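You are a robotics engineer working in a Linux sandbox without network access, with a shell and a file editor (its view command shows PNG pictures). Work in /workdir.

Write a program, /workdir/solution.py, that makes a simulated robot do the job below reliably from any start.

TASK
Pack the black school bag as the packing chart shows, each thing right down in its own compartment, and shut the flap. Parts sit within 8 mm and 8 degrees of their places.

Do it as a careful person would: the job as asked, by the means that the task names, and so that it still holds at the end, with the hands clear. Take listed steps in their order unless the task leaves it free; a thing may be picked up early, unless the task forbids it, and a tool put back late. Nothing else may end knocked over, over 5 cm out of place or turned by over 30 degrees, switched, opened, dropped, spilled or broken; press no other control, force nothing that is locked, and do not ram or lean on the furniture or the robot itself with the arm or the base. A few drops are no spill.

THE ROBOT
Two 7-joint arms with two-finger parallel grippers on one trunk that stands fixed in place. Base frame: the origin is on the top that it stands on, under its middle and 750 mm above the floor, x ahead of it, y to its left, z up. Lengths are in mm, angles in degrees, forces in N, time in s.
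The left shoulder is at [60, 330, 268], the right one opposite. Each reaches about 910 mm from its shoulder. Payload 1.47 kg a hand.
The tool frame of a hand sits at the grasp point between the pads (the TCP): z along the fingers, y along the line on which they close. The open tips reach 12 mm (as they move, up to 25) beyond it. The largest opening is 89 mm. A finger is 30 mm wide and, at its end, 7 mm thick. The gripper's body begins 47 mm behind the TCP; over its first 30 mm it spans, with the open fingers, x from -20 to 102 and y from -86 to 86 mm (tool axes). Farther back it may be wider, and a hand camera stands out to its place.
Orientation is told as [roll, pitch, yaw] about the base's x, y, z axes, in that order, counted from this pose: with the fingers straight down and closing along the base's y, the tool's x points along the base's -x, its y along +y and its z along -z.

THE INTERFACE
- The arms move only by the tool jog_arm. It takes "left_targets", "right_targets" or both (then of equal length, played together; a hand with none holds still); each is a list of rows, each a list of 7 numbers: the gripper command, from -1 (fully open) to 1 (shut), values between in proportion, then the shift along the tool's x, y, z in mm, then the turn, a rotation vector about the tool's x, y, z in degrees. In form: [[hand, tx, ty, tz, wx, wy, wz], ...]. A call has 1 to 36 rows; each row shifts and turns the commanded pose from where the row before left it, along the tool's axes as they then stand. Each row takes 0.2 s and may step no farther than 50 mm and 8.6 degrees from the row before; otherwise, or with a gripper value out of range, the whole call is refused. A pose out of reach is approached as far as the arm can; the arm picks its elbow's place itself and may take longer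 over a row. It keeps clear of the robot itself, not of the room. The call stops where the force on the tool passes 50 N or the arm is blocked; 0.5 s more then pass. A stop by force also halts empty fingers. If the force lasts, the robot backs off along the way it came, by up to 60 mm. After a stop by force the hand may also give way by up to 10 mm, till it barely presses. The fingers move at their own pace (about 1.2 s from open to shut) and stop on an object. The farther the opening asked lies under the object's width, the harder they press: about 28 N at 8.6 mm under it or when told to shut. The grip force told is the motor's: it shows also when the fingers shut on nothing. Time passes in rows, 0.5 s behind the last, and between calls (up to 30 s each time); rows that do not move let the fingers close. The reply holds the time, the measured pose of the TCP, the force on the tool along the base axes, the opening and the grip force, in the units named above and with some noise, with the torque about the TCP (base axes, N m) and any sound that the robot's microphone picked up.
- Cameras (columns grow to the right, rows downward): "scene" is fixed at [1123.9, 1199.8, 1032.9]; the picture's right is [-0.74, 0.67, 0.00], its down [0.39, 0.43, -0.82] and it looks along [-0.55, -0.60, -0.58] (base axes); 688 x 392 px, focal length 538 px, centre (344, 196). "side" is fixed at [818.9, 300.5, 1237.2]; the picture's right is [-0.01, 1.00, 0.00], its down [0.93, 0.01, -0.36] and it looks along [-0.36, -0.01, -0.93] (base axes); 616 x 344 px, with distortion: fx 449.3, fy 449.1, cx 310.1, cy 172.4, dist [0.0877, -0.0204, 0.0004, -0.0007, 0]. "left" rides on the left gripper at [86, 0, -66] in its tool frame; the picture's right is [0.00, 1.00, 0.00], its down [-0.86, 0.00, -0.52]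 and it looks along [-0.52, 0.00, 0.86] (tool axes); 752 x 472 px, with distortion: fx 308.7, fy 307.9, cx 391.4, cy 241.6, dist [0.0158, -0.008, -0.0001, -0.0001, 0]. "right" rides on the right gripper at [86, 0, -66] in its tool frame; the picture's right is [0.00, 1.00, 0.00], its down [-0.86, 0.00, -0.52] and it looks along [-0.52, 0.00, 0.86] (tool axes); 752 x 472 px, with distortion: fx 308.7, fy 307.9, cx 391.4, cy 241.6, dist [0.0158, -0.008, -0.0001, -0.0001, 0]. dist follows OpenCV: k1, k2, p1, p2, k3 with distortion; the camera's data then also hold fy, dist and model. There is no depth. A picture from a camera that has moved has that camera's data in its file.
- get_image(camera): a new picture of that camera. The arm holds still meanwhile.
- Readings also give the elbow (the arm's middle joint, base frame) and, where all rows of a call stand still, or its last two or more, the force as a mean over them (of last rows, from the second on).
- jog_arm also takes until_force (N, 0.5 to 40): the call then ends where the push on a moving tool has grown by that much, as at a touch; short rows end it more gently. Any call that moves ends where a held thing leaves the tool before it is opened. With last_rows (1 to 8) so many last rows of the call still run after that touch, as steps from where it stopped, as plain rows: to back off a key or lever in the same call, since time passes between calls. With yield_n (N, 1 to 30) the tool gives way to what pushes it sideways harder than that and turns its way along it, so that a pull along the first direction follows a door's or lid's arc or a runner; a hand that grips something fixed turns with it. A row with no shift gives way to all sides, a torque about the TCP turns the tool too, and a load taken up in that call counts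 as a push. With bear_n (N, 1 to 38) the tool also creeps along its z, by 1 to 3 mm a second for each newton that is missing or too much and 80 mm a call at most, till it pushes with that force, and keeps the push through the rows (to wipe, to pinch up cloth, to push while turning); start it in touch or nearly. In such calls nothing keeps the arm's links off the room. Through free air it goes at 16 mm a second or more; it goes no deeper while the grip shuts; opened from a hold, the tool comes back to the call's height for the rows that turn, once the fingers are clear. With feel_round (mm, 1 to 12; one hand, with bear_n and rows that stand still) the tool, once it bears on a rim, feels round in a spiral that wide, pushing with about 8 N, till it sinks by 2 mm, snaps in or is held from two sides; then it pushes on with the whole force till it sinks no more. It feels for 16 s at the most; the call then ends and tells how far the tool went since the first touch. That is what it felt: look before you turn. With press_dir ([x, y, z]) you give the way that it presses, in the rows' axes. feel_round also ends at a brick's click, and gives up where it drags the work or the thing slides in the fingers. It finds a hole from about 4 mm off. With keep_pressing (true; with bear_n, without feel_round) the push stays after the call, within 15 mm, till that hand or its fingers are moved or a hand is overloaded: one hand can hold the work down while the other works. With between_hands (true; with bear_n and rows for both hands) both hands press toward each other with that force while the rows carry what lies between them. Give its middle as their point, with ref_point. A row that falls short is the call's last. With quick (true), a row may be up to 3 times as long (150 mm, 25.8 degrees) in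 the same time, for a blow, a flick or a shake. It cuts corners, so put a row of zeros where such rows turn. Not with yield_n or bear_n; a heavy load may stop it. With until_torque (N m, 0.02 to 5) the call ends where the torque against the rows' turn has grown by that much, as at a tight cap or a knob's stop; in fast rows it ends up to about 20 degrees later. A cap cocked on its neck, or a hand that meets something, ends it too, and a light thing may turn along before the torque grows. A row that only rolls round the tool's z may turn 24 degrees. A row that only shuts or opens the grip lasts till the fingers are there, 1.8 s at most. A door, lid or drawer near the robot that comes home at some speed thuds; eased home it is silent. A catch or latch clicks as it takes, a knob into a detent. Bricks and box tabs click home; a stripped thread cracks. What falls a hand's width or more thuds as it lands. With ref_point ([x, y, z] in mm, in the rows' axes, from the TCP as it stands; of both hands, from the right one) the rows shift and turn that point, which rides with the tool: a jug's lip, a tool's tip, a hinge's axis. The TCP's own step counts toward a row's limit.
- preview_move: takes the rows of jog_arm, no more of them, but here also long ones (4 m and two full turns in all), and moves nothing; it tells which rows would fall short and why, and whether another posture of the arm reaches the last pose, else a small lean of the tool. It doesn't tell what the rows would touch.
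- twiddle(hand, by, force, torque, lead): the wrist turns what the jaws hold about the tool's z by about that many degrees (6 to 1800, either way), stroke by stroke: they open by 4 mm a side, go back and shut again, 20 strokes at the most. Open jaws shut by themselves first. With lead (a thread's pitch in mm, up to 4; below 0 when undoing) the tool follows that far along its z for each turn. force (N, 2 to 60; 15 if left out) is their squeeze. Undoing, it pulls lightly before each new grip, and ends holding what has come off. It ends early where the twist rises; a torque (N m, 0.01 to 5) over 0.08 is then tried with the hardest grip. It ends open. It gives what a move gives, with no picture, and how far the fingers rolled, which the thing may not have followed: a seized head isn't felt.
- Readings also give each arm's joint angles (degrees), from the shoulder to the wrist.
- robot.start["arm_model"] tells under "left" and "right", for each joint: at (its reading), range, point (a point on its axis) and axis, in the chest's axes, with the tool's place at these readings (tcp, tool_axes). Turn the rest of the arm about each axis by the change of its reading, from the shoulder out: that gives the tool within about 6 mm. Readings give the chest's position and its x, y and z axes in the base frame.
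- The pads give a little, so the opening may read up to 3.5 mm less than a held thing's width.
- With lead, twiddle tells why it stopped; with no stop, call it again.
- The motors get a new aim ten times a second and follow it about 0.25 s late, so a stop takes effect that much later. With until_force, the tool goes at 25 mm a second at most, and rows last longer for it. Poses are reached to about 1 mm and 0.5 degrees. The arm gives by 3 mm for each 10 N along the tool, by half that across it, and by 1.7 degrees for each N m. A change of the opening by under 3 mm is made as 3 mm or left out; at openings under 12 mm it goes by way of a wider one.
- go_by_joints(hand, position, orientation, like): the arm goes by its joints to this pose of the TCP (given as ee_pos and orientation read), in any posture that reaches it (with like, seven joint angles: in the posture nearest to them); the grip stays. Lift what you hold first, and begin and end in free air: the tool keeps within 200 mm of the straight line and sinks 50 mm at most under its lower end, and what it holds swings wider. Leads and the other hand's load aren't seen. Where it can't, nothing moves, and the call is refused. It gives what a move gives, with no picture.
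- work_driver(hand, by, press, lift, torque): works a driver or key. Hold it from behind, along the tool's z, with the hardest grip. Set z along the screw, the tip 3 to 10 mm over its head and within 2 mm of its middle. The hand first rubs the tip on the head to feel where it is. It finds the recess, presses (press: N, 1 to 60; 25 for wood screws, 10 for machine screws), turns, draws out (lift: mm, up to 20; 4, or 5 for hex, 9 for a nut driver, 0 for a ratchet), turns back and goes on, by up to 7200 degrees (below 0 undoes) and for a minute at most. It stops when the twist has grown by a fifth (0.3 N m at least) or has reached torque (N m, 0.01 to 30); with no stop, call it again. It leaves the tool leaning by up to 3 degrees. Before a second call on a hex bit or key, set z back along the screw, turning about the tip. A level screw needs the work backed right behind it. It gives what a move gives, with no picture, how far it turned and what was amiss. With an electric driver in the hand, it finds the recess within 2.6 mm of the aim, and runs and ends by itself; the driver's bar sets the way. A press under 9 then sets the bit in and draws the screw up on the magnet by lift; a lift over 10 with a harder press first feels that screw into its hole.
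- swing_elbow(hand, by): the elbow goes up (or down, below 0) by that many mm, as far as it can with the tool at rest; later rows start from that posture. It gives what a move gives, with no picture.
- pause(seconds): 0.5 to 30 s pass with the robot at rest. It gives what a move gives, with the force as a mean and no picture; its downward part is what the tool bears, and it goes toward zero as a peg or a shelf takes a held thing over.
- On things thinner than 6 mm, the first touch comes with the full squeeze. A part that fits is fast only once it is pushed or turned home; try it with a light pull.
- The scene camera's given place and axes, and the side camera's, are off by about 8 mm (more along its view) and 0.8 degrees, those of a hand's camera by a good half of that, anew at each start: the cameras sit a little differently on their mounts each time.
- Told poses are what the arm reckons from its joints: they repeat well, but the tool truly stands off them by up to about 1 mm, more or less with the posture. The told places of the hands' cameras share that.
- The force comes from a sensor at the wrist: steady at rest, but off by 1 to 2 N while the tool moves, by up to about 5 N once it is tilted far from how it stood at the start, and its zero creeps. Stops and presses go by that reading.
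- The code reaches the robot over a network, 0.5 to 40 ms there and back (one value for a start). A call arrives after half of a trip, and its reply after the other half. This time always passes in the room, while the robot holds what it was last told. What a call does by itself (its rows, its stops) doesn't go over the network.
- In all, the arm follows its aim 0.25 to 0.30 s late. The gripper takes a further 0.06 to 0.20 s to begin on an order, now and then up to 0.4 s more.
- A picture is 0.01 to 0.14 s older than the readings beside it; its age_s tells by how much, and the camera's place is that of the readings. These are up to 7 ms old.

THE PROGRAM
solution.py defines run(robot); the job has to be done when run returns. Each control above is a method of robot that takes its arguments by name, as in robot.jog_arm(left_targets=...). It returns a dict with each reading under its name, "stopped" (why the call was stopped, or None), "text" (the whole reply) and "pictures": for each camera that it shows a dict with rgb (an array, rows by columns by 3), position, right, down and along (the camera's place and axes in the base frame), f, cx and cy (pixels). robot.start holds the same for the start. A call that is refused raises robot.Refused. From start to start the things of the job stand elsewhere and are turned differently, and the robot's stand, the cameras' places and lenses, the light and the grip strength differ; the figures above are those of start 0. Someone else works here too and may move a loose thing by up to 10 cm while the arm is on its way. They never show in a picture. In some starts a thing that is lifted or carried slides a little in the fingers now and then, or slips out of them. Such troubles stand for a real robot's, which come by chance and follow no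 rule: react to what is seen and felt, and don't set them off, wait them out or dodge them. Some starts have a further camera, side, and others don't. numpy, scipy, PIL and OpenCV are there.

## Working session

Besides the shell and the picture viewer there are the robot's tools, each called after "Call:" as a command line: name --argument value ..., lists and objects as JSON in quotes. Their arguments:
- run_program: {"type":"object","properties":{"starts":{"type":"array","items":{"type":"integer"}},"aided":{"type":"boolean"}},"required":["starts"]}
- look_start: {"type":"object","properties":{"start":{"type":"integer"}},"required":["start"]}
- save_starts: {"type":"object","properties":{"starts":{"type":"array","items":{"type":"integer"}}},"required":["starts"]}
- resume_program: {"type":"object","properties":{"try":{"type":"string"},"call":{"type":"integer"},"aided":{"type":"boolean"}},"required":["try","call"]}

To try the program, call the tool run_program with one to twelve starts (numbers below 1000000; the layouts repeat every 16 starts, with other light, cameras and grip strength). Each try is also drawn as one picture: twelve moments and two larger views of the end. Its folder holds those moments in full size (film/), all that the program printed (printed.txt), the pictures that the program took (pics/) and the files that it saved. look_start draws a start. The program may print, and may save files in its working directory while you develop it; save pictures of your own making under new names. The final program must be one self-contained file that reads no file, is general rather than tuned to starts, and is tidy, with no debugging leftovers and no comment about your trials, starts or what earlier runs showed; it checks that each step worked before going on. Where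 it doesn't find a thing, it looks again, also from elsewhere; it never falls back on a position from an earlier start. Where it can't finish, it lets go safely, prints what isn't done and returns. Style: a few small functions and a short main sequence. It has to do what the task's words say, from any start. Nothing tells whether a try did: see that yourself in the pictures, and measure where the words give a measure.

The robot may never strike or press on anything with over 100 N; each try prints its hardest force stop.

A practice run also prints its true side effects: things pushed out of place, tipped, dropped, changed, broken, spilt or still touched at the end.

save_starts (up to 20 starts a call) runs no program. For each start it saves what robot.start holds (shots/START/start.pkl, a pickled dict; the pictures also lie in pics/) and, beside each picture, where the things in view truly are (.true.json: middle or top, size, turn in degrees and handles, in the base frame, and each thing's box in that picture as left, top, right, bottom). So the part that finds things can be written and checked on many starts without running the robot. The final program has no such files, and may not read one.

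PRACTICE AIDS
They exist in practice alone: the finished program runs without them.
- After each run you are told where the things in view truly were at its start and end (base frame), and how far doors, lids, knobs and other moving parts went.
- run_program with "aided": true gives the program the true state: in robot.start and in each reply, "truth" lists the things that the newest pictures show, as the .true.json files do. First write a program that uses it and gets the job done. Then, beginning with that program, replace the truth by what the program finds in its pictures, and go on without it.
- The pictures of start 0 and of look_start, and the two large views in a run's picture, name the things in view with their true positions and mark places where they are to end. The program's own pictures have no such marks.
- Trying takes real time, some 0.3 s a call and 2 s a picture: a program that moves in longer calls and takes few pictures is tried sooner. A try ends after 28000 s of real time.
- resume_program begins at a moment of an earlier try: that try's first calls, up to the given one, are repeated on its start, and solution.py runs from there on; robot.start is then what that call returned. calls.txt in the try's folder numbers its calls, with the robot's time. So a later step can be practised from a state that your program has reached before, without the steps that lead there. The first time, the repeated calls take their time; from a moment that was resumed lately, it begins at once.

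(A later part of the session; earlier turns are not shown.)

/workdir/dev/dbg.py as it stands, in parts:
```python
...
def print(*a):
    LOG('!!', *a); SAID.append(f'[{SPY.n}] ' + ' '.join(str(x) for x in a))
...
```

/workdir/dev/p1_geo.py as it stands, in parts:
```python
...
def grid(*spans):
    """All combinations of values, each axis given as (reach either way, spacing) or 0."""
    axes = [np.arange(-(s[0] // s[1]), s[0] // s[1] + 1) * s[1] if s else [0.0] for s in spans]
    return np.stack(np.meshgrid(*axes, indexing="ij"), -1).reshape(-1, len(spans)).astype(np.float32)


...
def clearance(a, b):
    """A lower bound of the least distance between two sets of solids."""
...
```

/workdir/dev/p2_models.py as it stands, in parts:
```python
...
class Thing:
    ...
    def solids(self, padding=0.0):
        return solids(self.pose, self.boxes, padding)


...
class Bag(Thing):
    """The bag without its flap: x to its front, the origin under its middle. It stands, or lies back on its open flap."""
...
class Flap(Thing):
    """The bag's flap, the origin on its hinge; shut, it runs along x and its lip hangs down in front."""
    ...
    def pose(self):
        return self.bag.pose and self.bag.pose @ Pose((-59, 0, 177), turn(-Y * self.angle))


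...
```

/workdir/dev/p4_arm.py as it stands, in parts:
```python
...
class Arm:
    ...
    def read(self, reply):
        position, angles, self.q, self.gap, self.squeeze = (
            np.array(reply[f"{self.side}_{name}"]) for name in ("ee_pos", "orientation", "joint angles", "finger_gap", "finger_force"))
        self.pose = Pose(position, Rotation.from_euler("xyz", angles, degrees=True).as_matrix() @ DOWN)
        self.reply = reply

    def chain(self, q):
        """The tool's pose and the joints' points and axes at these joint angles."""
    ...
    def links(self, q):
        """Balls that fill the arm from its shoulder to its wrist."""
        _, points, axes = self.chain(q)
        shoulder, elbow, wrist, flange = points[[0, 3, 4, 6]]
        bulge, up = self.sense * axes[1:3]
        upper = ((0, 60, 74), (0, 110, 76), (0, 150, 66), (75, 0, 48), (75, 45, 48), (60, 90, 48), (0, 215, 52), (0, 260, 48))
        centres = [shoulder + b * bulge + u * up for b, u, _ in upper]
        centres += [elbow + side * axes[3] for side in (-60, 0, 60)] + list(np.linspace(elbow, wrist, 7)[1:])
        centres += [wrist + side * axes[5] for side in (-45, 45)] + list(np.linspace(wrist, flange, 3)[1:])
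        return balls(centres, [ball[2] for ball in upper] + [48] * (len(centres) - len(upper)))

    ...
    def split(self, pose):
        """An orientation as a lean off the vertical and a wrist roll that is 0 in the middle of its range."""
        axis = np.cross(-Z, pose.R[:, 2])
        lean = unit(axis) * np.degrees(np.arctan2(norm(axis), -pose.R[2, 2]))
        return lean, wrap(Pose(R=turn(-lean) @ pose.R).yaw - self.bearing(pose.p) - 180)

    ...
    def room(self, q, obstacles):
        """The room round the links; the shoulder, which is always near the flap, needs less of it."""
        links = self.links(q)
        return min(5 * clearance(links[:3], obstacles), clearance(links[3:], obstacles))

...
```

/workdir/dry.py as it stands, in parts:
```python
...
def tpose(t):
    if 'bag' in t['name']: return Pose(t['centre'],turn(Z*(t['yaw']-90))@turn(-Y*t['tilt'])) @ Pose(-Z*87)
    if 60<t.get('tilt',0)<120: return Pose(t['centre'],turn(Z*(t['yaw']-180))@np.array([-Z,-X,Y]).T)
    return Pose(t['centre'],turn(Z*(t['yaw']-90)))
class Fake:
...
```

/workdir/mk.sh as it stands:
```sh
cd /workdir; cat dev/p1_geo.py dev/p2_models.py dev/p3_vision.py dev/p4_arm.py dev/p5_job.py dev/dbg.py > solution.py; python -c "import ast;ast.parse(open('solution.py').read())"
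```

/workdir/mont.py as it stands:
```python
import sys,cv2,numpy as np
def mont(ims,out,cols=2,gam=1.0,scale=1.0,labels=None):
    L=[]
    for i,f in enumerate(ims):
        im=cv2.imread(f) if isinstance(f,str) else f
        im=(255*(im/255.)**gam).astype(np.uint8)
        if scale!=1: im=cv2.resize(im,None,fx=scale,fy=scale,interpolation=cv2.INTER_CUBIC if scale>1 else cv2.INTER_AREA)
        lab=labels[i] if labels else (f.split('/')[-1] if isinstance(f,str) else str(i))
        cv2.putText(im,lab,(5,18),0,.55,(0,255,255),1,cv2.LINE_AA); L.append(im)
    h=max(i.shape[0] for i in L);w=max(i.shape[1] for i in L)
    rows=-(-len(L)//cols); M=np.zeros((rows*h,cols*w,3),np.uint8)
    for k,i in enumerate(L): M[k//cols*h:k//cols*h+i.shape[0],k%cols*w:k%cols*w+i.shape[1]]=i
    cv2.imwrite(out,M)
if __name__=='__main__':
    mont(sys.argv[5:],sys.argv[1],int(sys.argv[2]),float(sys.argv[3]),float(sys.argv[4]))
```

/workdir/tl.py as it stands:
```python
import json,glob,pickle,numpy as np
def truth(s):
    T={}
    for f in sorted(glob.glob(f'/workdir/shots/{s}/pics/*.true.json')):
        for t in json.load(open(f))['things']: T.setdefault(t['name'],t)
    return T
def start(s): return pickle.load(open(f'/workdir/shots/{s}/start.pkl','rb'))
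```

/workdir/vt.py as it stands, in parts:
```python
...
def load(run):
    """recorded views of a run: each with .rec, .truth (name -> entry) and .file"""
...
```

```bash
cd /workdir && cat dry.py d1.py d2.py vt.py
```

```text
import sys,time,pickle
for f in ('p1_geo','p2_models','p3_vision','p4_arm','p5_job'): exec(open(f'/workdir/dev/{f}.py').read())
import tl
np.set_printoptions(precision=0,suppress=True,linewidth=200)
NAMES={'pencil tin':'small pencil tin','teal flask':'small teal flask','document case':'frosted document case'}
def tpose(t):
    if 'bag' in t['name']: return Pose(t['centre'],turn(Z*(t['yaw']-90))@turn(-Y*t['tilt'])) @ Pose(-Z*87)
    if 60<t.get('tilt',0)<120: return Pose(t['centre'],turn(Z*(t['yaw']-180))@np.array([-Z,-X,Y]).T)
    return Pose(t['centre'],turn(Z*(t['yaw']-90)))
class Fake:
    class Refused(Exception): pass
    def __init__(s,n):
        s.start=tl.start(n); s.T={k:tpose(t) for k,t in tl.truth(n).items() if 'flap' not in k}; s.a={h:Arm(s,h) for h in('left','right')}; s.n=0; s.worst=(99,); s.notes=[]
    def reply(s,stopped=None):
        r={'stopped':stopped,'heard':'click','text':''}; s.n+=1
        for h,a in s.a.items():
            r.update({h+'_ee_pos':a.pose.p,h+'_orientation':Rotation.from_matrix(a.pose.R@DOWN).as_euler('xyz',degrees=True),h+'_joint angles':a.q,h+'_finger_gap':a.gap,h+'_finger_force':0})
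        return r
    def note(s,h):
        arm=getattr(SC,h); ob=SC.obstacles(arm,*SC.items)
        c=clearance(s.a[h].links(s.a[h].q),ob)
        if c<s.worst[0] and SC.bag.pose: s.worst=(round(c),h,s.a[h].q.round(),[f.function for f in inspect.stack(0)[3:7]])
    def jog_arm(s,left_targets=None,right_targets=None,**k):
        h='left' if left_targets else 'right'; a=s.a[h]
        for row in left_targets or right_targets:
            assert norm(row[1:4])<=50 and norm(row[4:])<=8.6,row
            goal=a.pose.nudged(np.array(row[1:])); q=a.solve(a.q,goal,20); a.gap=(1-row[0])/2*89
            if q is None: s.notes.append(('short',h,a.q.round(),[f.function for f in inspect.stack(0)[2:5]])); return s.reply('short')
            a.q,a.pose=q,goal; s.note(h)
        return s.reply()
    def go_by_joints(s,hand,position,orientation,like):
        a=s.a[hand]; a.q=np.array(like); a.pose=Pose(position,Rotation.from_euler('xyz',orientation,degrees=True).as_matrix()@DOWN); s.note(hand); return s.reply()
import inspect
Scene.picture=lambda s,a:None
def recognise(V,t,o):
    if t.pose is None: t.pose=R.T[NAMES.get(t.name,t.name)]
    elif t.name!='school bag' and t.pose.R[2,2]>.9 and t.pose.p[2]<t.size[2]/2: t.pose=t.pose.at_height(t.size[2]/2+4)
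    return True
follow=support=lambda *a,**k:1
fit=line_up=lambda *a,**k:None
Hold.check=lambda s:None
_S=Scene.__init__
def init(s,r):
    global SC; SC=s; _S(s,r)
Scene.__init__=init
_E=Scene.enter
def enter(s,arm,routes,gap,*but):
    t0=time.time(); n=R.n; who=inspect.stack(0)[1].function; cnt=[0]
    def counted():
        for r in routes: cnt[0]+=1; yield r
    tag=_E(s,arm,counted(),gap,*but)
    if VERB and (who!='face' or R.n-n>1 or cnt[0]>1): print('  ',who,arm.side,'routes',cnt[0],'swings',R.n-n,'q',arm.q.round(),'t',round(time.time()-t0,1))
    return tag
Scene.enter=enter
if __name__=='__main__':
    VERB='v' in sys.argv
    for n in [int(a) for a in sys.argv[1:] if a!='v']:
        R=Fake(n); t0=time.time(); print('start',n,end=' '); run(R); print('   calls',R.n,'cpu',round(time.time()-t0),'worst',R.worst,R.notes)
exec(open('/workdir/dry.py').read().split("if __name__")[0]); VERB=False
def probe(s,arm,routes,gap,*but):
    who=inspect.stack(0)[1].function
    if who!=WHO: return _E(s,arm,routes,gap,*but)
    ob=s.obstacles(arm,*but)
    for i,(goals,tag) in enumerate(routes):
        if i>=N: break
        poses=arm.path(goals[0],goals,50,12)
        hc=[clearance(solids(p,hand_boxes(gap)),ob) for p in poses]; out=[]
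        for q in arm.postures(poses[0]):
            q0=q; rm=99
            for k,p in enumerate(poses):
                q1=arm.solve(q,p,6)
                if q1 is None: out.append(f'{q0[0]:.0f}:ik@{k}{q.round()}'); break
                q=q1; r=arm.room(q,ob)
                if r<rm: rm=r; w=(k,int(np.argmin([clearance(l[None],ob) for l in arm.links(q)])),q[1].round())
            else: out.append(f'{q0[0]:.0f}:{rm:.0f}@{w[0]}b{w[1]}j{w[2]}')
        print(i,'hand',round(min(hc)),'@',np.argmin(hc),'/',len(poses),*out[:4])
    raise SystemExit
Scene.enter=probe
WHO,N=sys.argv[2],int(sys.argv[3]); R=Fake(int(sys.argv[1])); run(R)
exec(open('/workdir/dry.py').read().split("if __name__")[0]); VERB=False
def stand_up(scene,arm,item,views):
    up=np.round(item.pose.R[2]); across=np.cross(up,Z); width=54; ob=scene.obstacles(arm,item)
    def best(pose):
        r=[(round(min(arm.room(q,ob),5+2*abs(q[:,None]-arm.limits).min())),int(q[0]),int(q[1])) for q in arm.postures(pose)]
        return f'h{clearance(solids(pose,hand_boxes(74)),ob):.0f}',max(r) if r else None
    print(item.pose.p,scene.items[2].pose.p)
    for lean in (50,40,28,15):
        for end in (1,-1):
            fingers=-np.sin(np.radians(lean))*end*Z-np.cos(np.radians(lean))*up
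            grip=Pose(end*Z*(item.size[2]/2-26)-up*3,np.array([np.cross(end*across,fingers),end*across,fingers]).T)@Pose(-Z*tip_reach(width))
            print('lean',lean,'end',end,best(item.pose@grip))
        for sh in (0,45):
          print('    ',*[(yaw,*best(Pose(item.pose@(Z*sh),turn(Z*yaw)@np.array([up,np.cross(end*Z,up),end*Z])).at_height(84)@grip)) for yaw in (-135,-90,-45,45,90,135)])
    raise SystemExit
R=Fake(int(sys.argv[1])); run(R)
# dev helpers for vision tests
import glob,json,time,pickle,sys
for f in ('p1_geo','p2_models','p3_vision'): exec(open(f'/workdir/dev/{f}.py').read())
from mont import mont
DEBUG=False
np.set_printoptions(precision=2,suppress=True,linewidth=200)
CAM=Pose([86,0,-66],Rotation.from_matrix(np.array([[0,1,0],[-.857,0,-.515],[-.515,0,.857]]).T).as_matrix())
def pic(f):
    j=json.load(open(f.replace('.png','.json'))); j['rgb']=cv2.imread(f)[...,::-1].copy(); return j
def view(f,mount,gap=89):
    v=View(pic(f),mount,None); v.blockers=solids(v.told@CAM.inv(),hand_boxes(gap)[:-1],2.0); v.file=f; return v
def draw(v,things,others=None,scale=2,gam=.7):
    im=cv2.resize((255*(v.rgb[...,::-1]/255.)**gam).astype(np.uint8),None,fx=scale,fy=scale,interpolation=cv2.INTER_CUBIC)
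    for t in things:
        o=Outline(v,t,others or things,3); m,tr=o.misses(1.)
        for a,mi,w in zip(o.at,m,tr):
            cv2.circle(im,tuple(int(x) for x in ((a+.5)*scale-.5)*16),18,(0,255,0) if abs(mi)<1 and w>.4 else (0,0,255),-1,cv2.LINE_AA,4)
    return im
NAMES={'red dictionary':'red dictionary','pencil tin':'small pencil tin','teal flask':'small teal flask','document case':'frosted document case'}
def tpose(t):
    if 'bag' in t['name']: return Pose(t['centre'],turn(Z*(t['yaw']-90))@turn(-Y*t['tilt'])) @ Pose(-Z*87)
    if 60<t.get('tilt',0)<120: return Pose(t['centre'],turn(Z*(t['yaw']-180))@np.array([-Z,-X,Y]).T)
    return Pose(t['centre'],turn(Z*(t['yaw']-90)))
def show(p): return f"{p.p} {turn_of(p.R)}"
def per_edge(sets,spread=1.5):
    """sets: list of (views, thing, others); prints the offset that each edge wants"""
    acc={}
    for V,t,al in sets:
        e=t.edges; perp=e[:,:3]-e[:,3:6]*(e[:,:3]*e[:,3:6]).sum(1,keepdims=True)
        keys=[tuple(np.round(np.r_[p,n],1)+0.) for p,n in zip(perp,e[:,6:12])]
        for v in V:
            o=Outline(v,t,al,2*spread+1); m,tr=o.misses(spread)
            for i,J,a,w in zip(o.index,o.by_thing[:,:3],m,tr): acc.setdefault(keys[i],[]).append(np.r_[J,a,w])
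    for k,r in acc.items():
        r=np.array(r); J,m,tr=r[:,:3],r[:,3],r[:,4]; d=np.zeros(3)
        for sc in (2,1.5,1,.7,.5,.5):
            w=tr/(1+((m-J@d)/sc)**2)**2; H=J.T@(J*w[:,None])+.3*np.eye(3); d=np.linalg.solve(H,J.T@(w*m))
        print(np.array(k[:3]),np.array(k[3:]).astype(int),'n',len(r),'inl %.2f'%((tr*(abs(m-J@d)<.7)).mean()),'d',d,'sd',np.diag(np.linalg.inv(H))**.5*.7)
class Lazy:
    def get(s):
        v=View(pic(s.file),s.mnt,s.rec['blockers']); v.__dict__.update(s.__dict__); return v
def load(run):
    """recorded views of a run: each with .rec, .truth (name -> entry) and .file"""
    R=pickle.load(open(f'/workdir/runs/{run}/recs.pkl','rb'))
    F=sorted(f for f in glob.glob(f'/workdir/runs/{run}/pics/*.png') if '000_' not in f and 'scene' not in f and 'side' not in f)
    M={}; V=[]; T={}
    for f in glob.glob(f'/workdir/shots/{int(run.split("start")[1])%16}/pics/*.true.json'):
        T.update({t['name']:t for t in json.load(open(f))['things']})
    for r,f in zip(R,F):
        if r['side'] not in M:
            M[r['side']]=Mount(); M[r['side']].step,M[r['side']].information=r['mount']
        v=Lazy(); v.mnt=M[r['side']]; v.rec,v.file=r,f
        T={**T,**{t['name']:t for t in r['truth']}}; v.truth=T; v.fresh={t['name'] for t in r['truth']}
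        V.append(v)
    return V
def world(v):
    """things at their true poses"""
    bag=Bag(); items=make_items(); flap=Flap(bag)
    for t in [bag]+items: t.pose=tpose(v.truth[NAMES.get(t.name,t.name)])
    return bag,flap,items
```

```bash
cd /workdir && cat > le.py <<'E'
exec(open('/workdir/dry.py').read().split("if __name__")[0])
import json
for s in (4,5):
    R=Fake(s); arm=R.a['left']; bag=Bag(); flap=Flap(bag)
    print('start',s, tl.truth(s)['school bag']['centre'], tl.truth(s)['school bag']['yaw'])
    for r in json.load(open(f'runs/011_start{s}/lean.json')):
        bag.pose=tpose(r['bag']); q=np.array(r['q'])
        fl=r['flap']
        L=arm.links(q)
        c=[clearance(l[None],flap.solids()) for l in L[:9]]
        cb=clearance(L,bag.solids())
        print(q[:3],'L'+r['leant'][0][-5:] if r['leant'] else '      ',r['bag']['centre'][:2],r['bag']['yaw'],fl and fl.get('now'),np.array(c),round(cb))
E
OMP_NUM_THREADS=1 python le.py
```

```text
start 4 [306.0, 202.0, 87.0] 78.0
[-10.   0. -10.]        [306.0, 202.0] 78.0 150.0 [35. 58. 60.  7. 29. 56. 60. 60. 60.] 60
[-19.  14.  -1.] L 11 N [316.0, 201.0] 76.0 150.0 [34. 47. 60.  7. 20. 41. 60. 60. 60.] 60
[-19.  -0.  -1.] Lo 7 N [316.0, 201.0] 76.0 148.1 [46. 60. 60.  7. 29. 59. 60. 60. 60.] 60
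[-31.   0. -14.] L 10 N [331.0, 204.0] 72.0 149.4 [59. 60. 60.  7. 28. 60. 60. 60. 60.] 60
[-31.   0. -14.] Lo 5 N [331.0, 204.0] 72.0 149.4 [59. 60. 60.  7. 28. 60. 60. 60. 60.] 60
[-2. -0. 12.] Lo 6 N [331.0, 203.0] 73.0 150.0 [60. 60. 60. 39. 58. 60. 60. 60. 60.] 60
[-2. -0. 12.]        [331.0, 203.0] 73.0 150.0 [60. 60. 60. 39. 57. 60. 60. 60. 60.] 60
[-22.   0. -10.]        [331.0, 203.0] 73.0 150.0 [60. 60. 60. 17. 37. 60. 60. 60. 60.] 60
[-31.  14.  -1.] Lo 9 N [332.0, 203.0] 72.0 150.0 [52. 60. 60.  9. 24. 49. 60. 60. 60.] 60
[-31.   0.  -1.] Lo 6 N [332.0, 203.0] 72.0 148.4 [60. 60. 60. 10. 31. 60. 60. 60. 60.] 60
[ 6.  0. 30.]        [332.0, 203.0] 72.0 150.0 [60. 60. 60. 49. 60. 60. 60. 60. 60.] 60
[35. 14.  0.]        [332.0, 203.0] 72.0 150.0 [49. 60. 60. 60. 60. 60. 60. 60. 60.] 60
[35. 22.  0.]        [332.0, 203.0] 72.0 150.0 [41. 46. 60. 60. 60. 60. 60. 60. 60.] 60
[35. 28.  1.]        [332.0, 203.0] 72.0 150.0 [35. 36. 51. 60. 60. 60. 60. 60. 60.] 60
[35. 34.  1.]        [332.0, 203.0] 72.0 150.0 [29. 25. 36. 60. 60. 60. 60. 60. 60.] 60
[35. 40.  1.]        [332.0, 203.0] 72.0 150.0 [22. 13. 21. 60. 60. 59. 60. 60. 60.] 60
[35. 44.  1.]        [332.0, 203.0] 72.0 150.0 [18.  6. 10. 60. 60. 53. 51. 60. 60.] 60
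[35. 51.  1.] Lo 7 N [332.0, 203.0] 72.0 149.9 [12. -7. -8. 60. 60. 42. 32. 60. 60.] 60
[34. -0.  1.] Lo 4 N [332.0, 203.0] 72.0 150.0 [60. 60. 60. 60. 60. 60. 60. 60. 60.] 60
[-39. -25.  -1.] Lo 5 N [344.0, 207.0] 69.0 149.2 [60. 60. 60. 13. 40. 60. 60. 60. 60.] 60
[-40. -45.   0.] Lo 5 N [345.0, 207.0] 68.0 147.1 [60. 60. 60. 12. 40. 60. 60. 60. 60.] 60
[-39. -60.   0.]        [345.0, 207.0] 68.0 147.1 [60. 60. 60. 13. 39. 60. 60. 60. 60.] 60
[ -0. -25.  -0.]        [345.0, 207.0] 69.0 150.0 [60. 60. 60. 50. 60. 60. 60. 60. 60.] 60
[ -0. -45.   0.]        [345.0, 207.0] 69.0 150.0 [60. 60. 60. 50. 60. 60. 60. 60. 60.] 60
[ -0. -60.   0.]        [345.0, 207.0] 69.0 150.0 [60. 60. 60. 50. 60. 60. 60. 60. 60.] 60
[ 29. -25.   0.]        [345.0, 207.0] 69.0 150.0 [60. 60. 60. 60. 60. 60. 60. 60. 60.] 60
[ 29. -45.   1.]        [345.0, 207.0] 69.0 150.0 [60. 60. 60. 60. 60. 60. 60. 60. 60.] 60
[ 28. -60.   0.]        [345.0, 207.0] 69.0 150.0 [60. 60. 60. 60. 60. 60. 60. 60. 60.] 60
[ 45. -43.  -0.]        [345.0, 207.0] 69.0 150.0 [60. 60. 60. 60. 60. 60. 60. 60. 60.] 60
[ 58. -45.   1.]        [345.0, 207.0] 69.0 150.0 [60. 60. 60. 60. 60. 60. 60. 60. 60.] 60
[ 57. -60.   0.]        [345.0, 207.0] 69.0 150.0 [60. 60. 60. 60. 60. 60. 60. 60. 60.] 60
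start 5 [338.0, 192.0, 87.0] 102.0
[-14.   0.  -6.] Lo 6 N [338.0, 196.0] 100.0 None [23. 46. 60. 13. 34. 57. 60. 60. 60.] 60
[-14.   0.  -6.]        [338.0, 196.0] 100.0 None [23. 46. 60. 13. 34. 57. 60. 60. 60.] 60
[-26.   0. -19.] L 10 N [340.0, 201.0] 97.0 None [30. 53. 60.  5. 27. 54. 60. 60. 60.] 60
[-26.   0. -19.]        [340.0, 201.0] 97.0 None [30. 53. 60.  5. 27. 54. 60. 60. 60.] 60
[ 2. -0.  8.]        [340.0, 201.0] 97.0 None [31. 54. 60. 41. 59. 60. 60. 60. 60.] 60
[10. 14.  1.]        [340.0, 201.0] 97.0 None [17. 29. 57. 50. 57. 60. 60. 60. 60.] 60
[10. 22.  1.]        [340.0, 201.0] 97.0 None [ 9. 15. 41. 50. 52. 55. 60. 60. 60.] 60
[10. 28.  1.]        [340.0, 201.0] 97.0 None [ 3.  4. 28. 50. 47. 46. 60. 60. 60.] 60
[10. 34.  1.]        [340.0, 201.0] 97.0 None [-3. -7. 14. 50. 43. 36. 60. 60. 60.] 60
[10. 41.  1.]        [340.0, 201.0] 97.0 None [-10. -20.  -1.  50.  38.  26.  60.  60.  60.] 60
[10. 38.  1.] L 54 N [340.0, 201.0] 97.0 None [ -7. -15.   5.  51.  40.  30.  60.  60.  60.] 60
[9. 0. 1.]        [340.0, 201.0] 97.0 None [30. 53. 60. 49. 60. 60. 60. 60. 60.] 60
[-13.   0. -19.]        [340.0, 201.0] 97.0 None [30. 53. 60. 22. 42. 60. 60. 60. 60.] 60
[-32.  14.  -0.] Lo 9 N [344.0, 202.0] 95.0 None [26. 40. 60.  6. 19. 38. 60. 60. 60.] 60
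[-31.   0.  -1.]        [344.0, 202.0] 95.0 None [39. 60. 60.  7. 28. 56. 60. 60. 60.] 60
[ 5.  0. 30.]        [344.0, 202.0] 95.0 150.0 [38. 60. 60. 51. 60. 60. 60. 60. 60.] 60
[35. 14.  0.]        [344.0, 202.0] 95.0 None [28. 42. 60. 60. 60. 60. 60. 60. 60.] 60
[35. 22.  1.]        [344.0, 202.0] 95.0 None [21. 30. 54. 60. 60. 60. 60. 60. 60.] 60
[34. 28.  1.]        [344.0, 202.0] 95.0 None [16. 20. 41. 60. 60. 60. 60. 60. 60.] 60
[35. 34.  1.]        [344.0, 202.0] 95.0 None [11. 10. 28. 60. 60. 60. 60. 60. 60.] 60
[35. 40.  1.]        [344.0, 202.0] 95.0 None [ 6.  1. 15. 60. 60. 60. 60. 60. 60.] 60
[35. 47. -0.]        [344.0, 202.0] 95.0 None [ -0. -10.  -1.  60.  60.  55.  42.  60.  60.] 60
[35. 52. -0.] L 23 N [344.0, 202.0] 95.0 None [ -5. -18. -14.  60.  60.  48.  28.  60.  46.] 60
[34.  0.  0.] L 23 N [344.0, 202.0] 95.0 150.0 [39. 60. 60. 60. 60. 60. 60. 60. 60.] 60
[-38. -25.  -1.] Lo 5 N [351.0, 208.0] 92.0 None [60. 60. 60. 10. 43. 60. 60. 60. 60.] 60
[-40. -45.  -0.] Lo 5 N [352.0, 208.0] 92.0 147.6 [60. 60. 60. 10. 46. 60. 60. 60. 60.] 60
[-39. -60.  -0.]        [352.0, 208.0] 92.0 147.3 [60. 60. 60. 10. 48. 60. 60. 60. 60.] 60
[ -0. -25.   0.]        [352.0, 208.0] 92.0 150.0 [60. 60. 60. 56. 60. 60. 60. 60. 60.] 60
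[ -0. -45.   0.]        [352.0, 208.0] 92.0 150.0 [60. 60. 60. 56. 60. 60. 60. 60. 60.] 60
[ -0. -60.   0.]        [352.0, 208.0] 92.0 150.0 [60. 60. 60. 56. 60. 60. 60. 60. 60.] 60
[ 29. -25.   0.]        [352.0, 208.0] 92.0 150.0 [60. 60. 60. 60. 60. 60. 60. 60. 60.] 60
[ 29. -45.   0.]        [352.0, 208.0] 92.0 150.0 [60. 60. 60. 60. 60. 60. 60. 60. 60.] 60
[ 28. -60.   0.]        [352.0, 208.0] 92.0 150.0 [60. 60. 60. 60. 60. 60. 60. 60. 60.] 60
[ 58. -25.   1.]        [352.0, 208.0] 92.0 150.0 [60. 60. 60. 60. 60. 60. 60. 60. 60.] 60
[ 57. -45.   1.]        [352.0, 208.0] 92.0 150.0 [60. 60. 60. 60. 60. 60. 60. 60. 60.] 60
[ 58. -60.   0.]        [352.0, 208.0] 92.0 150.0 [60. 60. 60. 60. 60. 60. 60. 60. 60.] 60
```

```bash
cd /workdir && cat > le2.py <<'E'
exec(open('/workdir/dry.py').read().split("if __name__")[0])
import json
D=[]
for s in (4,5):
    R=Fake(s); arm=R.a['left']; bag=Bag(); flap=Flap(bag); last=tl.truth(s)['school bag']
    for r in json.load(open(f'runs/011_start{s}/lean.json')):
        bag.pose=tpose(r['bag']); q=np.array(r['q']); flap.angle=(r['flap'] or {}).get('now',150)
        moved=norm(np.subtract(r['bag']['centre'],last['centre']))>1.5; last=r['bag']
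        touch=moved or flap.angle<149.5 or (r['leant'] and q[1]>50)
        _,points,axes=arm.chain(q); bulge,up=arm.sense*axes[1:3]; fw=np.cross(bulge,up)
        # nearest flap point in the link's frame
        P=np.vstack([flap.pose@(lo+(hi-lo)*(grid((1,.02),(1,.01),(1,.02))[::1]*0+0)[:1]) for lo,hi in flap.boxes])
        g=np.array([(x,y,1.5) for x in range(60,148,3) for y in range(-155,156,3)]+[(147,y,z) for z in range(-80,2,3) for y in range(-155,156,3)])
        L=(flap.pose@g-points[0])@np.array([bulge,up,fw]).T
        D.append((s,q,touch,L))
def cl(L,B): return np.array([norm(L-(b,u,0),axis=1).min()-r for b,u,r in B])
B=eval(sys.argv[1])
for s,q,touch,L in D:
    c=cl(L,B); k=c.argmin(); p=L[norm(L-(B[k][0],B[k][1],0),axis=1).argmin()]
    if touch or c.min()<12: print(s,q[:3],'TOUCH' if touch else '     ',round(c.min()),k,p)
E
OMP_NUM_THREADS=1 python le2.py "((0,0,58),(0,60,58),(0,110,56),(0,160,58),(66,0,66),(60,50,58),(45,100,52),(0,215,52))"
```

```text
4 [-10.   0. -10.]       -7 4 [ 87. -19. -52.]
4 [-19.  14.  -1.] TOUCH -6 4 [ 98.  -7. -50.]
4 [-19.  -0.  -1.] TOUCH -5 4 [ 99. -15. -49.]
4 [-31.   0. -14.] TOUCH -5 4 [110. -20. -38.]
4 [-31.   0. -14.] TOUCH -5 4 [110. -20. -38.]
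4 [-22.   0. -10.]       4 4 [108. -19. -53.]
4 [-31.  14.  -1.]       -2 4 [111.  -8. -44.]
4 [-31.   0.  -1.] TOUCH -1 4 [114. -15. -41.]
4 [35. 51.  1.] TOUCH 0 3 [ -9. 154. -57.]
4 [-39. -25.  -1.] TOUCH 2 4 [123. -30. -23.]
4 [-40. -45.   0.] TOUCH 4 4 [126. -32. -15.]
4 [-39. -60.   0.] TOUCH 4 4 [126. -36.  -7.]
5 [-14.   0.  -6.] TOUCH -5 4 [ 70. -19. -58.]
5 [-14.   0.  -6.]       -5 4 [ 70. -19. -58.]
5 [-26.   0. -19.] TOUCH -10 4 [ 84. -19. -50.]
5 [-26.   0. -19.]       -10 4 [ 84. -19. -50.]
5 [10. 41.  1.]       0 2 [-14. 115. -54.]
5 [10. 38.  1.]       5 2 [-14. 113. -59.]
5 [-13.   0. -19.]       5 4 [ 72. -19. -68.]
5 [-32.  14.  -0.] TOUCH -8 4 [ 90.  -6. -52.]
5 [-31.   0.  -1.]       -8 4 [ 90. -19. -50.]
5 [35. 47. -0.]       9 3 [-22. 142. -60.]
5 [35. 52. -0.] TOUCH -4 3 [-18. 150. -50.]
5 [-38. -25.  -1.] TOUCH -3 4 [102. -38. -36.]
5 [-40. -45.  -0.] TOUCH -1 4 [105. -45. -26.]
5 [-39. -60.  -0.] TOUCH -1 4 [105. -51. -14.]
```

```bash
cd /workdir && python - <<'E'
import re
s=open('dev/p4_arm.py').read()
s=s.replace("upper = ((0, 60, 74), (0, 110, 76), (0, 150, 66), (75, 0, 48), (75, 45, 48), (60, 90, 48), (0, 215, 52), (0, 260, 48))",
"upper = ((85, 0, 55), (40, 0, 56), (70, 50, 52), (0, 55, 56), (0, 110, 55), (0, 160, 57), (45, 100, 50), (0, 215, 52), (0, 260, 48))")
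s=s.replace("min(5 * clearance(links[:3], obstacles), clearance(links[3:], obstacles))","min(4 * clearance(links[:7], obstacles), clearance(links[7:], obstacles))")
open('dev/p4_arm.py','w').write(s)
E
export OMP_NUM_THREADS=1
(timeout 560 python dry.py 0 1 3 4 5 6 7 8 > /tmp/dA.txt 2>&1 &) ; timeout 560 python dry.py 9 10 11 12 13 14 15 > /tmp/dB.txt 2>&1; sleep 20; cut -c1-260 /tmp/dA.txt /tmp/dB.txt
```

```text
start 9 Done.
   calls 194 cpu 14 worst (4, 'left', array([ -21.,   29.,  -24.,  113.,   34.,   66., -157.]), ['feel', 'take', 'stand_up', 'pack']) [('short', 'right', array([ -19.,   42.,   51.,   38.,  -33.,  109., -169.]), ['rise', 'survey', 'attempt'])]
start 10 Done.
   calls 195 cpu 13 worst (12, 'left', array([-27., -24.,  -0., 131.,  -1.,  75., -27.]), ['enter', 'enter', 'face', 'look']) []
start 11 Done.
   calls 195 cpu 13 worst (1, 'left', array([ -18.,   29.,  -23.,  114.,   33.,   65., -157.]), ['__init__', 'take', 'stand_up', 'pack']) []
start 12 Done.
   calls 193 cpu 11 worst (5, 'left', array([  -1.,   38.,  -48.,  113.,   49.,   73., -162.]), ['feel', 'take', 'stand_up', 'pack']) []
start 13 Done.
   calls 194 cpu 16 worst (11, 'left', array([-34., -40.,  -0., 136., -10.,  77.,  58.]), ['enter', 'enter', 'face', 'look']) []
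start 14 Done.
   calls 196 cpu 8 worst (10, 'left', array([-21., -26., -19., 122., -10.,  84., -38.]), ['enter', 'enter', 'face', 'look']) []
start 15 Done.
   calls 196 cpu 21 worst (10, 'left', array([-34., -39.,  -0., 135., -10.,  77.,  58.]), ['enter', 'enter', 'face', 'look']) []
```

```bash
cd /workdir && sleep 30; cut -c1-260 /tmp/dA.txt; python - <<'E'
import tl
for n in range(16):
    T=tl.truth(n)
    print(n,*[f"{k.split()[-1][:4]}:{int(t['centre'][0])},{int(t['centre'][1])},{int(t['yaw'])}" for k,t in T.items() if 'yaw' in t and k.split()[-1] in('bag','flask','dictionary','tin') or 'flower' in k])
E
```

```text
start 0 Done.
   calls 194 cpu 13 worst (9, 'left', array([ -22.,   26.,  -23.,  118.,   34.,   63., -156.]), ['__init__', 'take', 'stand_up', 'pack']) []
start 1 Done.
   calls 193 cpu 13 worst (10, 'left', array([-14.,  16.,  -2.,  76.,  24., 124.,  36.]), ['enter', 'enter', 'face', 'watch']) []
start 3 Done.
   calls 194 cpu 12 worst (9, 'left', array([-31., -26.,  -0., 133.,  -1.,  75., -31.]), ['enter', 'enter', 'face', 'look']) []
start 4 pack: the left arm finds no free way
pack: the left arm finds no free way
pack: the left arm finds no free way
Done.
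   calls 205 cpu 26 worst (8, 'left', array([   1.,   38.,  -48.,  112.,   49.,   74., -164.]), ['__init__', 'take', 'stand_up', 'pack']) []
start 5 pack: the left arm finds no free way
pack: the left arm finds no free way
pack: the left arm finds no free way
pack: the left arm finds no free way
pack: the left arm finds no free way
pack: the left arm finds no free way
Not done: the flap is open, and not packed are: flowered pencil case
   calls 172 cpu 22 worst (10, 'left', array([ -2., -16., -21., 113.,  -6.,  84., -22.]), ['enter', 'enter', 'face', 'look']) [('short', 'left', array([   6.,  -17.,    0.,  117.,    0.,   80., -174.]), ['rise', 'survey', 'attempt'])]
start 6 Done.
   calls 194 cpu 17 worst (15, 'left', array([-10., -47., -16., 137., -23.,  84.,  70.]), ['enter', 'enter', 'face', 'look']) []
start 7 Done.
   calls 194 cpu 14 worst (7, 'left', array([ -21.,   25.,  -23.,  117.,   35.,   64., -152.]), ['feel', 'take', 'stand_up', 'pack']) []
start 8 Done.
   calls 195 cpu 13 worst (8, 'left', array([ -23.,   39.,  -27.,  103.,   41.,   81., -162.]), ['__init__', 'take', 'stand_up', 'pack']) []
0 bag:340,228,89 dict:336,499,91 tin:469,-98,91 flas:270,571,91 case:416,509,-179
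1 bag:329,214,88 dict:361,490,93 tin:463,-134,78 flas:292,559,93 case:441,503,-177
2 bag:463,211,85 dict:407,500,87 tin:481,-163,74 flas:347,577,87 case:488,505,177
3 bag:349,210,85 dict:338,507,97 tin:473,-113,99 flas:265,572,97 case:417,525,-173
4 bag:306,202,78 dict:360,500,90 tin:465,-139,85 flas:295,573,90 case:440,509,180
5 bag:338,192,102 dict:359,487,89 tin:475,-140,89 flas:295,562,89 case:439,495,179
6 bag:329,211,89 dict:344,498,98 tin:473,-118,96 flas:269,561,98 case:422,519,-172
7 bag:336,214,89 dict:357,490,94 tin:464,-97,103 flas:288,559,94 case:436,504,-176
8 bag:341,187,91 dict:357,500,88 tin:442,-160,81 flas:294,575,88 case:437,506,178
9 bag:332,223,84 dict:350,507,88 tin:474,-103,99 flas:287,582,88 case:430,513,178
10 bag:345,197,83 dict:358,494,87 tin:465,-124,88 flas:297,570,87 case:438,499,177
11 bag:323,205,85 dict:354,491,85 tin:474,-115,95 flas:295,569,85 case:434,493,175
12 bag:351,198,103 dict:360,506,94 tin:467,-156,80 flas:290,574,94 case:439,520,-176
13 bag:357,215,90 dict:351,492,86 tin:473,-101,106 flas:290,569,86 case:431,496,176
14 bag:359,199,103 dict:347,509,86 tin:470,-140,90 flas:287,586,86 case:427,512,176
15 bag:353,216,82 dict:360,500,90 tin:470,-149,87 flas:295,573,90 case:440,509,-180
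```

```bash
cd /workdir && python - <<'E'
import tl
for k,t in tl.truth(5).items(): print(k,{a:b for a,b in t.items() if a not in('name','box')})
E
ls runs/010_start1 runs/010_start1/film; cat mont.py
```

```text
school bag {'centre': [338.0, 192.0, 87.0], 'size': [310.0, 189.0, 174.0], 'yaw': 102.0, 'tilt': 0, 'foot_top_z': [0.0, 174.0]}
frosted document case {'centre': [283.0, -139.0, 89.0], 'size': [228.0, 18.0, 162.0], 'yaw': 89.0, 'tilt': 0, 'foot_top_z': [8.0, 170.0]}
white magazine {'centre': [331.0, -139.0, 86.0], 'size': [226.0, 7.0, 156.0], 'yaw': 89.0, 'tilt': 0, 'foot_top_z': [8.0, 164.0]}
beige reading book {'centre': [379.0, -139.0, 83.0], 'size': [226.0, 17.0, 150.0], 'yaw': 89.0, 'tilt': 0, 'foot_top_z': [8.0, 158.0]}
green exercise book {'centre': [427.0, -140.0, 80.0], 'size': [226.0, 7.0, 144.0], 'yaw': 89.0, 'tilt': 0, 'foot_top_z': [8.0, 152.0]}
red dictionary {'centre': [359.0, 487.0, 54.0], 'size': [140.0, 32.0, 100.0], 'yaw': 89.0, 'tilt': 0, 'foot_top_z': [4.0, 104.0]}
small pencil tin {'centre': [475.0, -140.0, 88.0], 'size': [82.0, 24.0, 160.0], 'yaw': 89.0, 'tilt': 0, 'foot_top_z': [8.0, 168.0]}
small teal flask {'centre': [295.0, 562.0, 82.0], 'size': [55.0, 55.0, 156.0], 'yaw': 89.0, 'tilt': 0, 'foot_top_z': [4.0, 160.0]}
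flowered pencil case {'centre': [439.0, 495.0, 20.0], 'size': [54.0, 32.0, 158.0], 'yaw': 179.0, 'tilt': 90, 'foot_top_z': [4.0, 36.0]}
school bag flap {'centre': [203.0, 164.0, 240.0], 'handles': [[195.0, 162.0, 321.0]], 'moves': 'turns', 'axis': [0.2, -0.98, 0.0], 'pivot': [280.0, 180.0, 177.0], 'now': 150.0, 'shut_open': [0.0, 150.0]}
school things tray {'centre': [374.0, 502.0, 6.0], 'size': [220.0, 250.0, 11.0], 'yaw': 89.0, 'tilt': 0, 'foot_top_z': [0.0, 11.0]}
book rack {'centre': [379.0, -139.0, 28.0], 'size': [250.0, 250.0, 55.0], 'yaw': 89.0, 'tilt': 0, 'foot_top_z': [0.0, 55.0]}
runs/010_start1:
calls.txt
film
film.png
pics
printed.txt
recs.pkl
solution.py

runs/010_start1/film:
00_0s.png
01_25s.png
02_42s.png
03_66s.png
04_91s.png
05_117s.png
06_138s.png
07_174s.png
08_218s.png
09_270s.png
10_318s.png
11_387s.png
import sys,cv2,numpy as np
def mont(ims,out,cols=2,gam=1.0,scale=1.0,labels=None):
    L=[]
    for i,f in enumerate(ims):
        im=cv2.imread(f) if isinstance(f,str) else f
        im=(255*(im/255.)**gam).astype(np.uint8)
        if scale!=1: im=cv2.resize(im,None,fx=scale,fy=scale,interpolation=cv2.INTER_CUBIC if scale>1 else cv2.INTER_AREA)
        lab=labels[i] if labels else (f.split('/')[-1] if isinstance(f,str) else str(i))
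        cv2.putText(im,lab,(5,18),0,.55,(0,255,255),1,cv2.LINE_AA); L.append(im)
    h=max(i.shape[0] for i in L);w=max(i.shape[1] for i in L)
    rows=-(-len(L)//cols); M=np.zeros((rows*h,cols*w,3),np.uint8)
    for k,i in enumerate(L): M[k//cols*h:k//cols*h+i.shape[0],k%cols*w:k%cols*w+i.shape[1]]=i
    cv2.imwrite(out,M)
if __name__=='__main__':
    mont(sys.argv[5:],sys.argv[1],int(sys.argv[2]),float(sys.argv[3]),float(sys.argv[4]))
```

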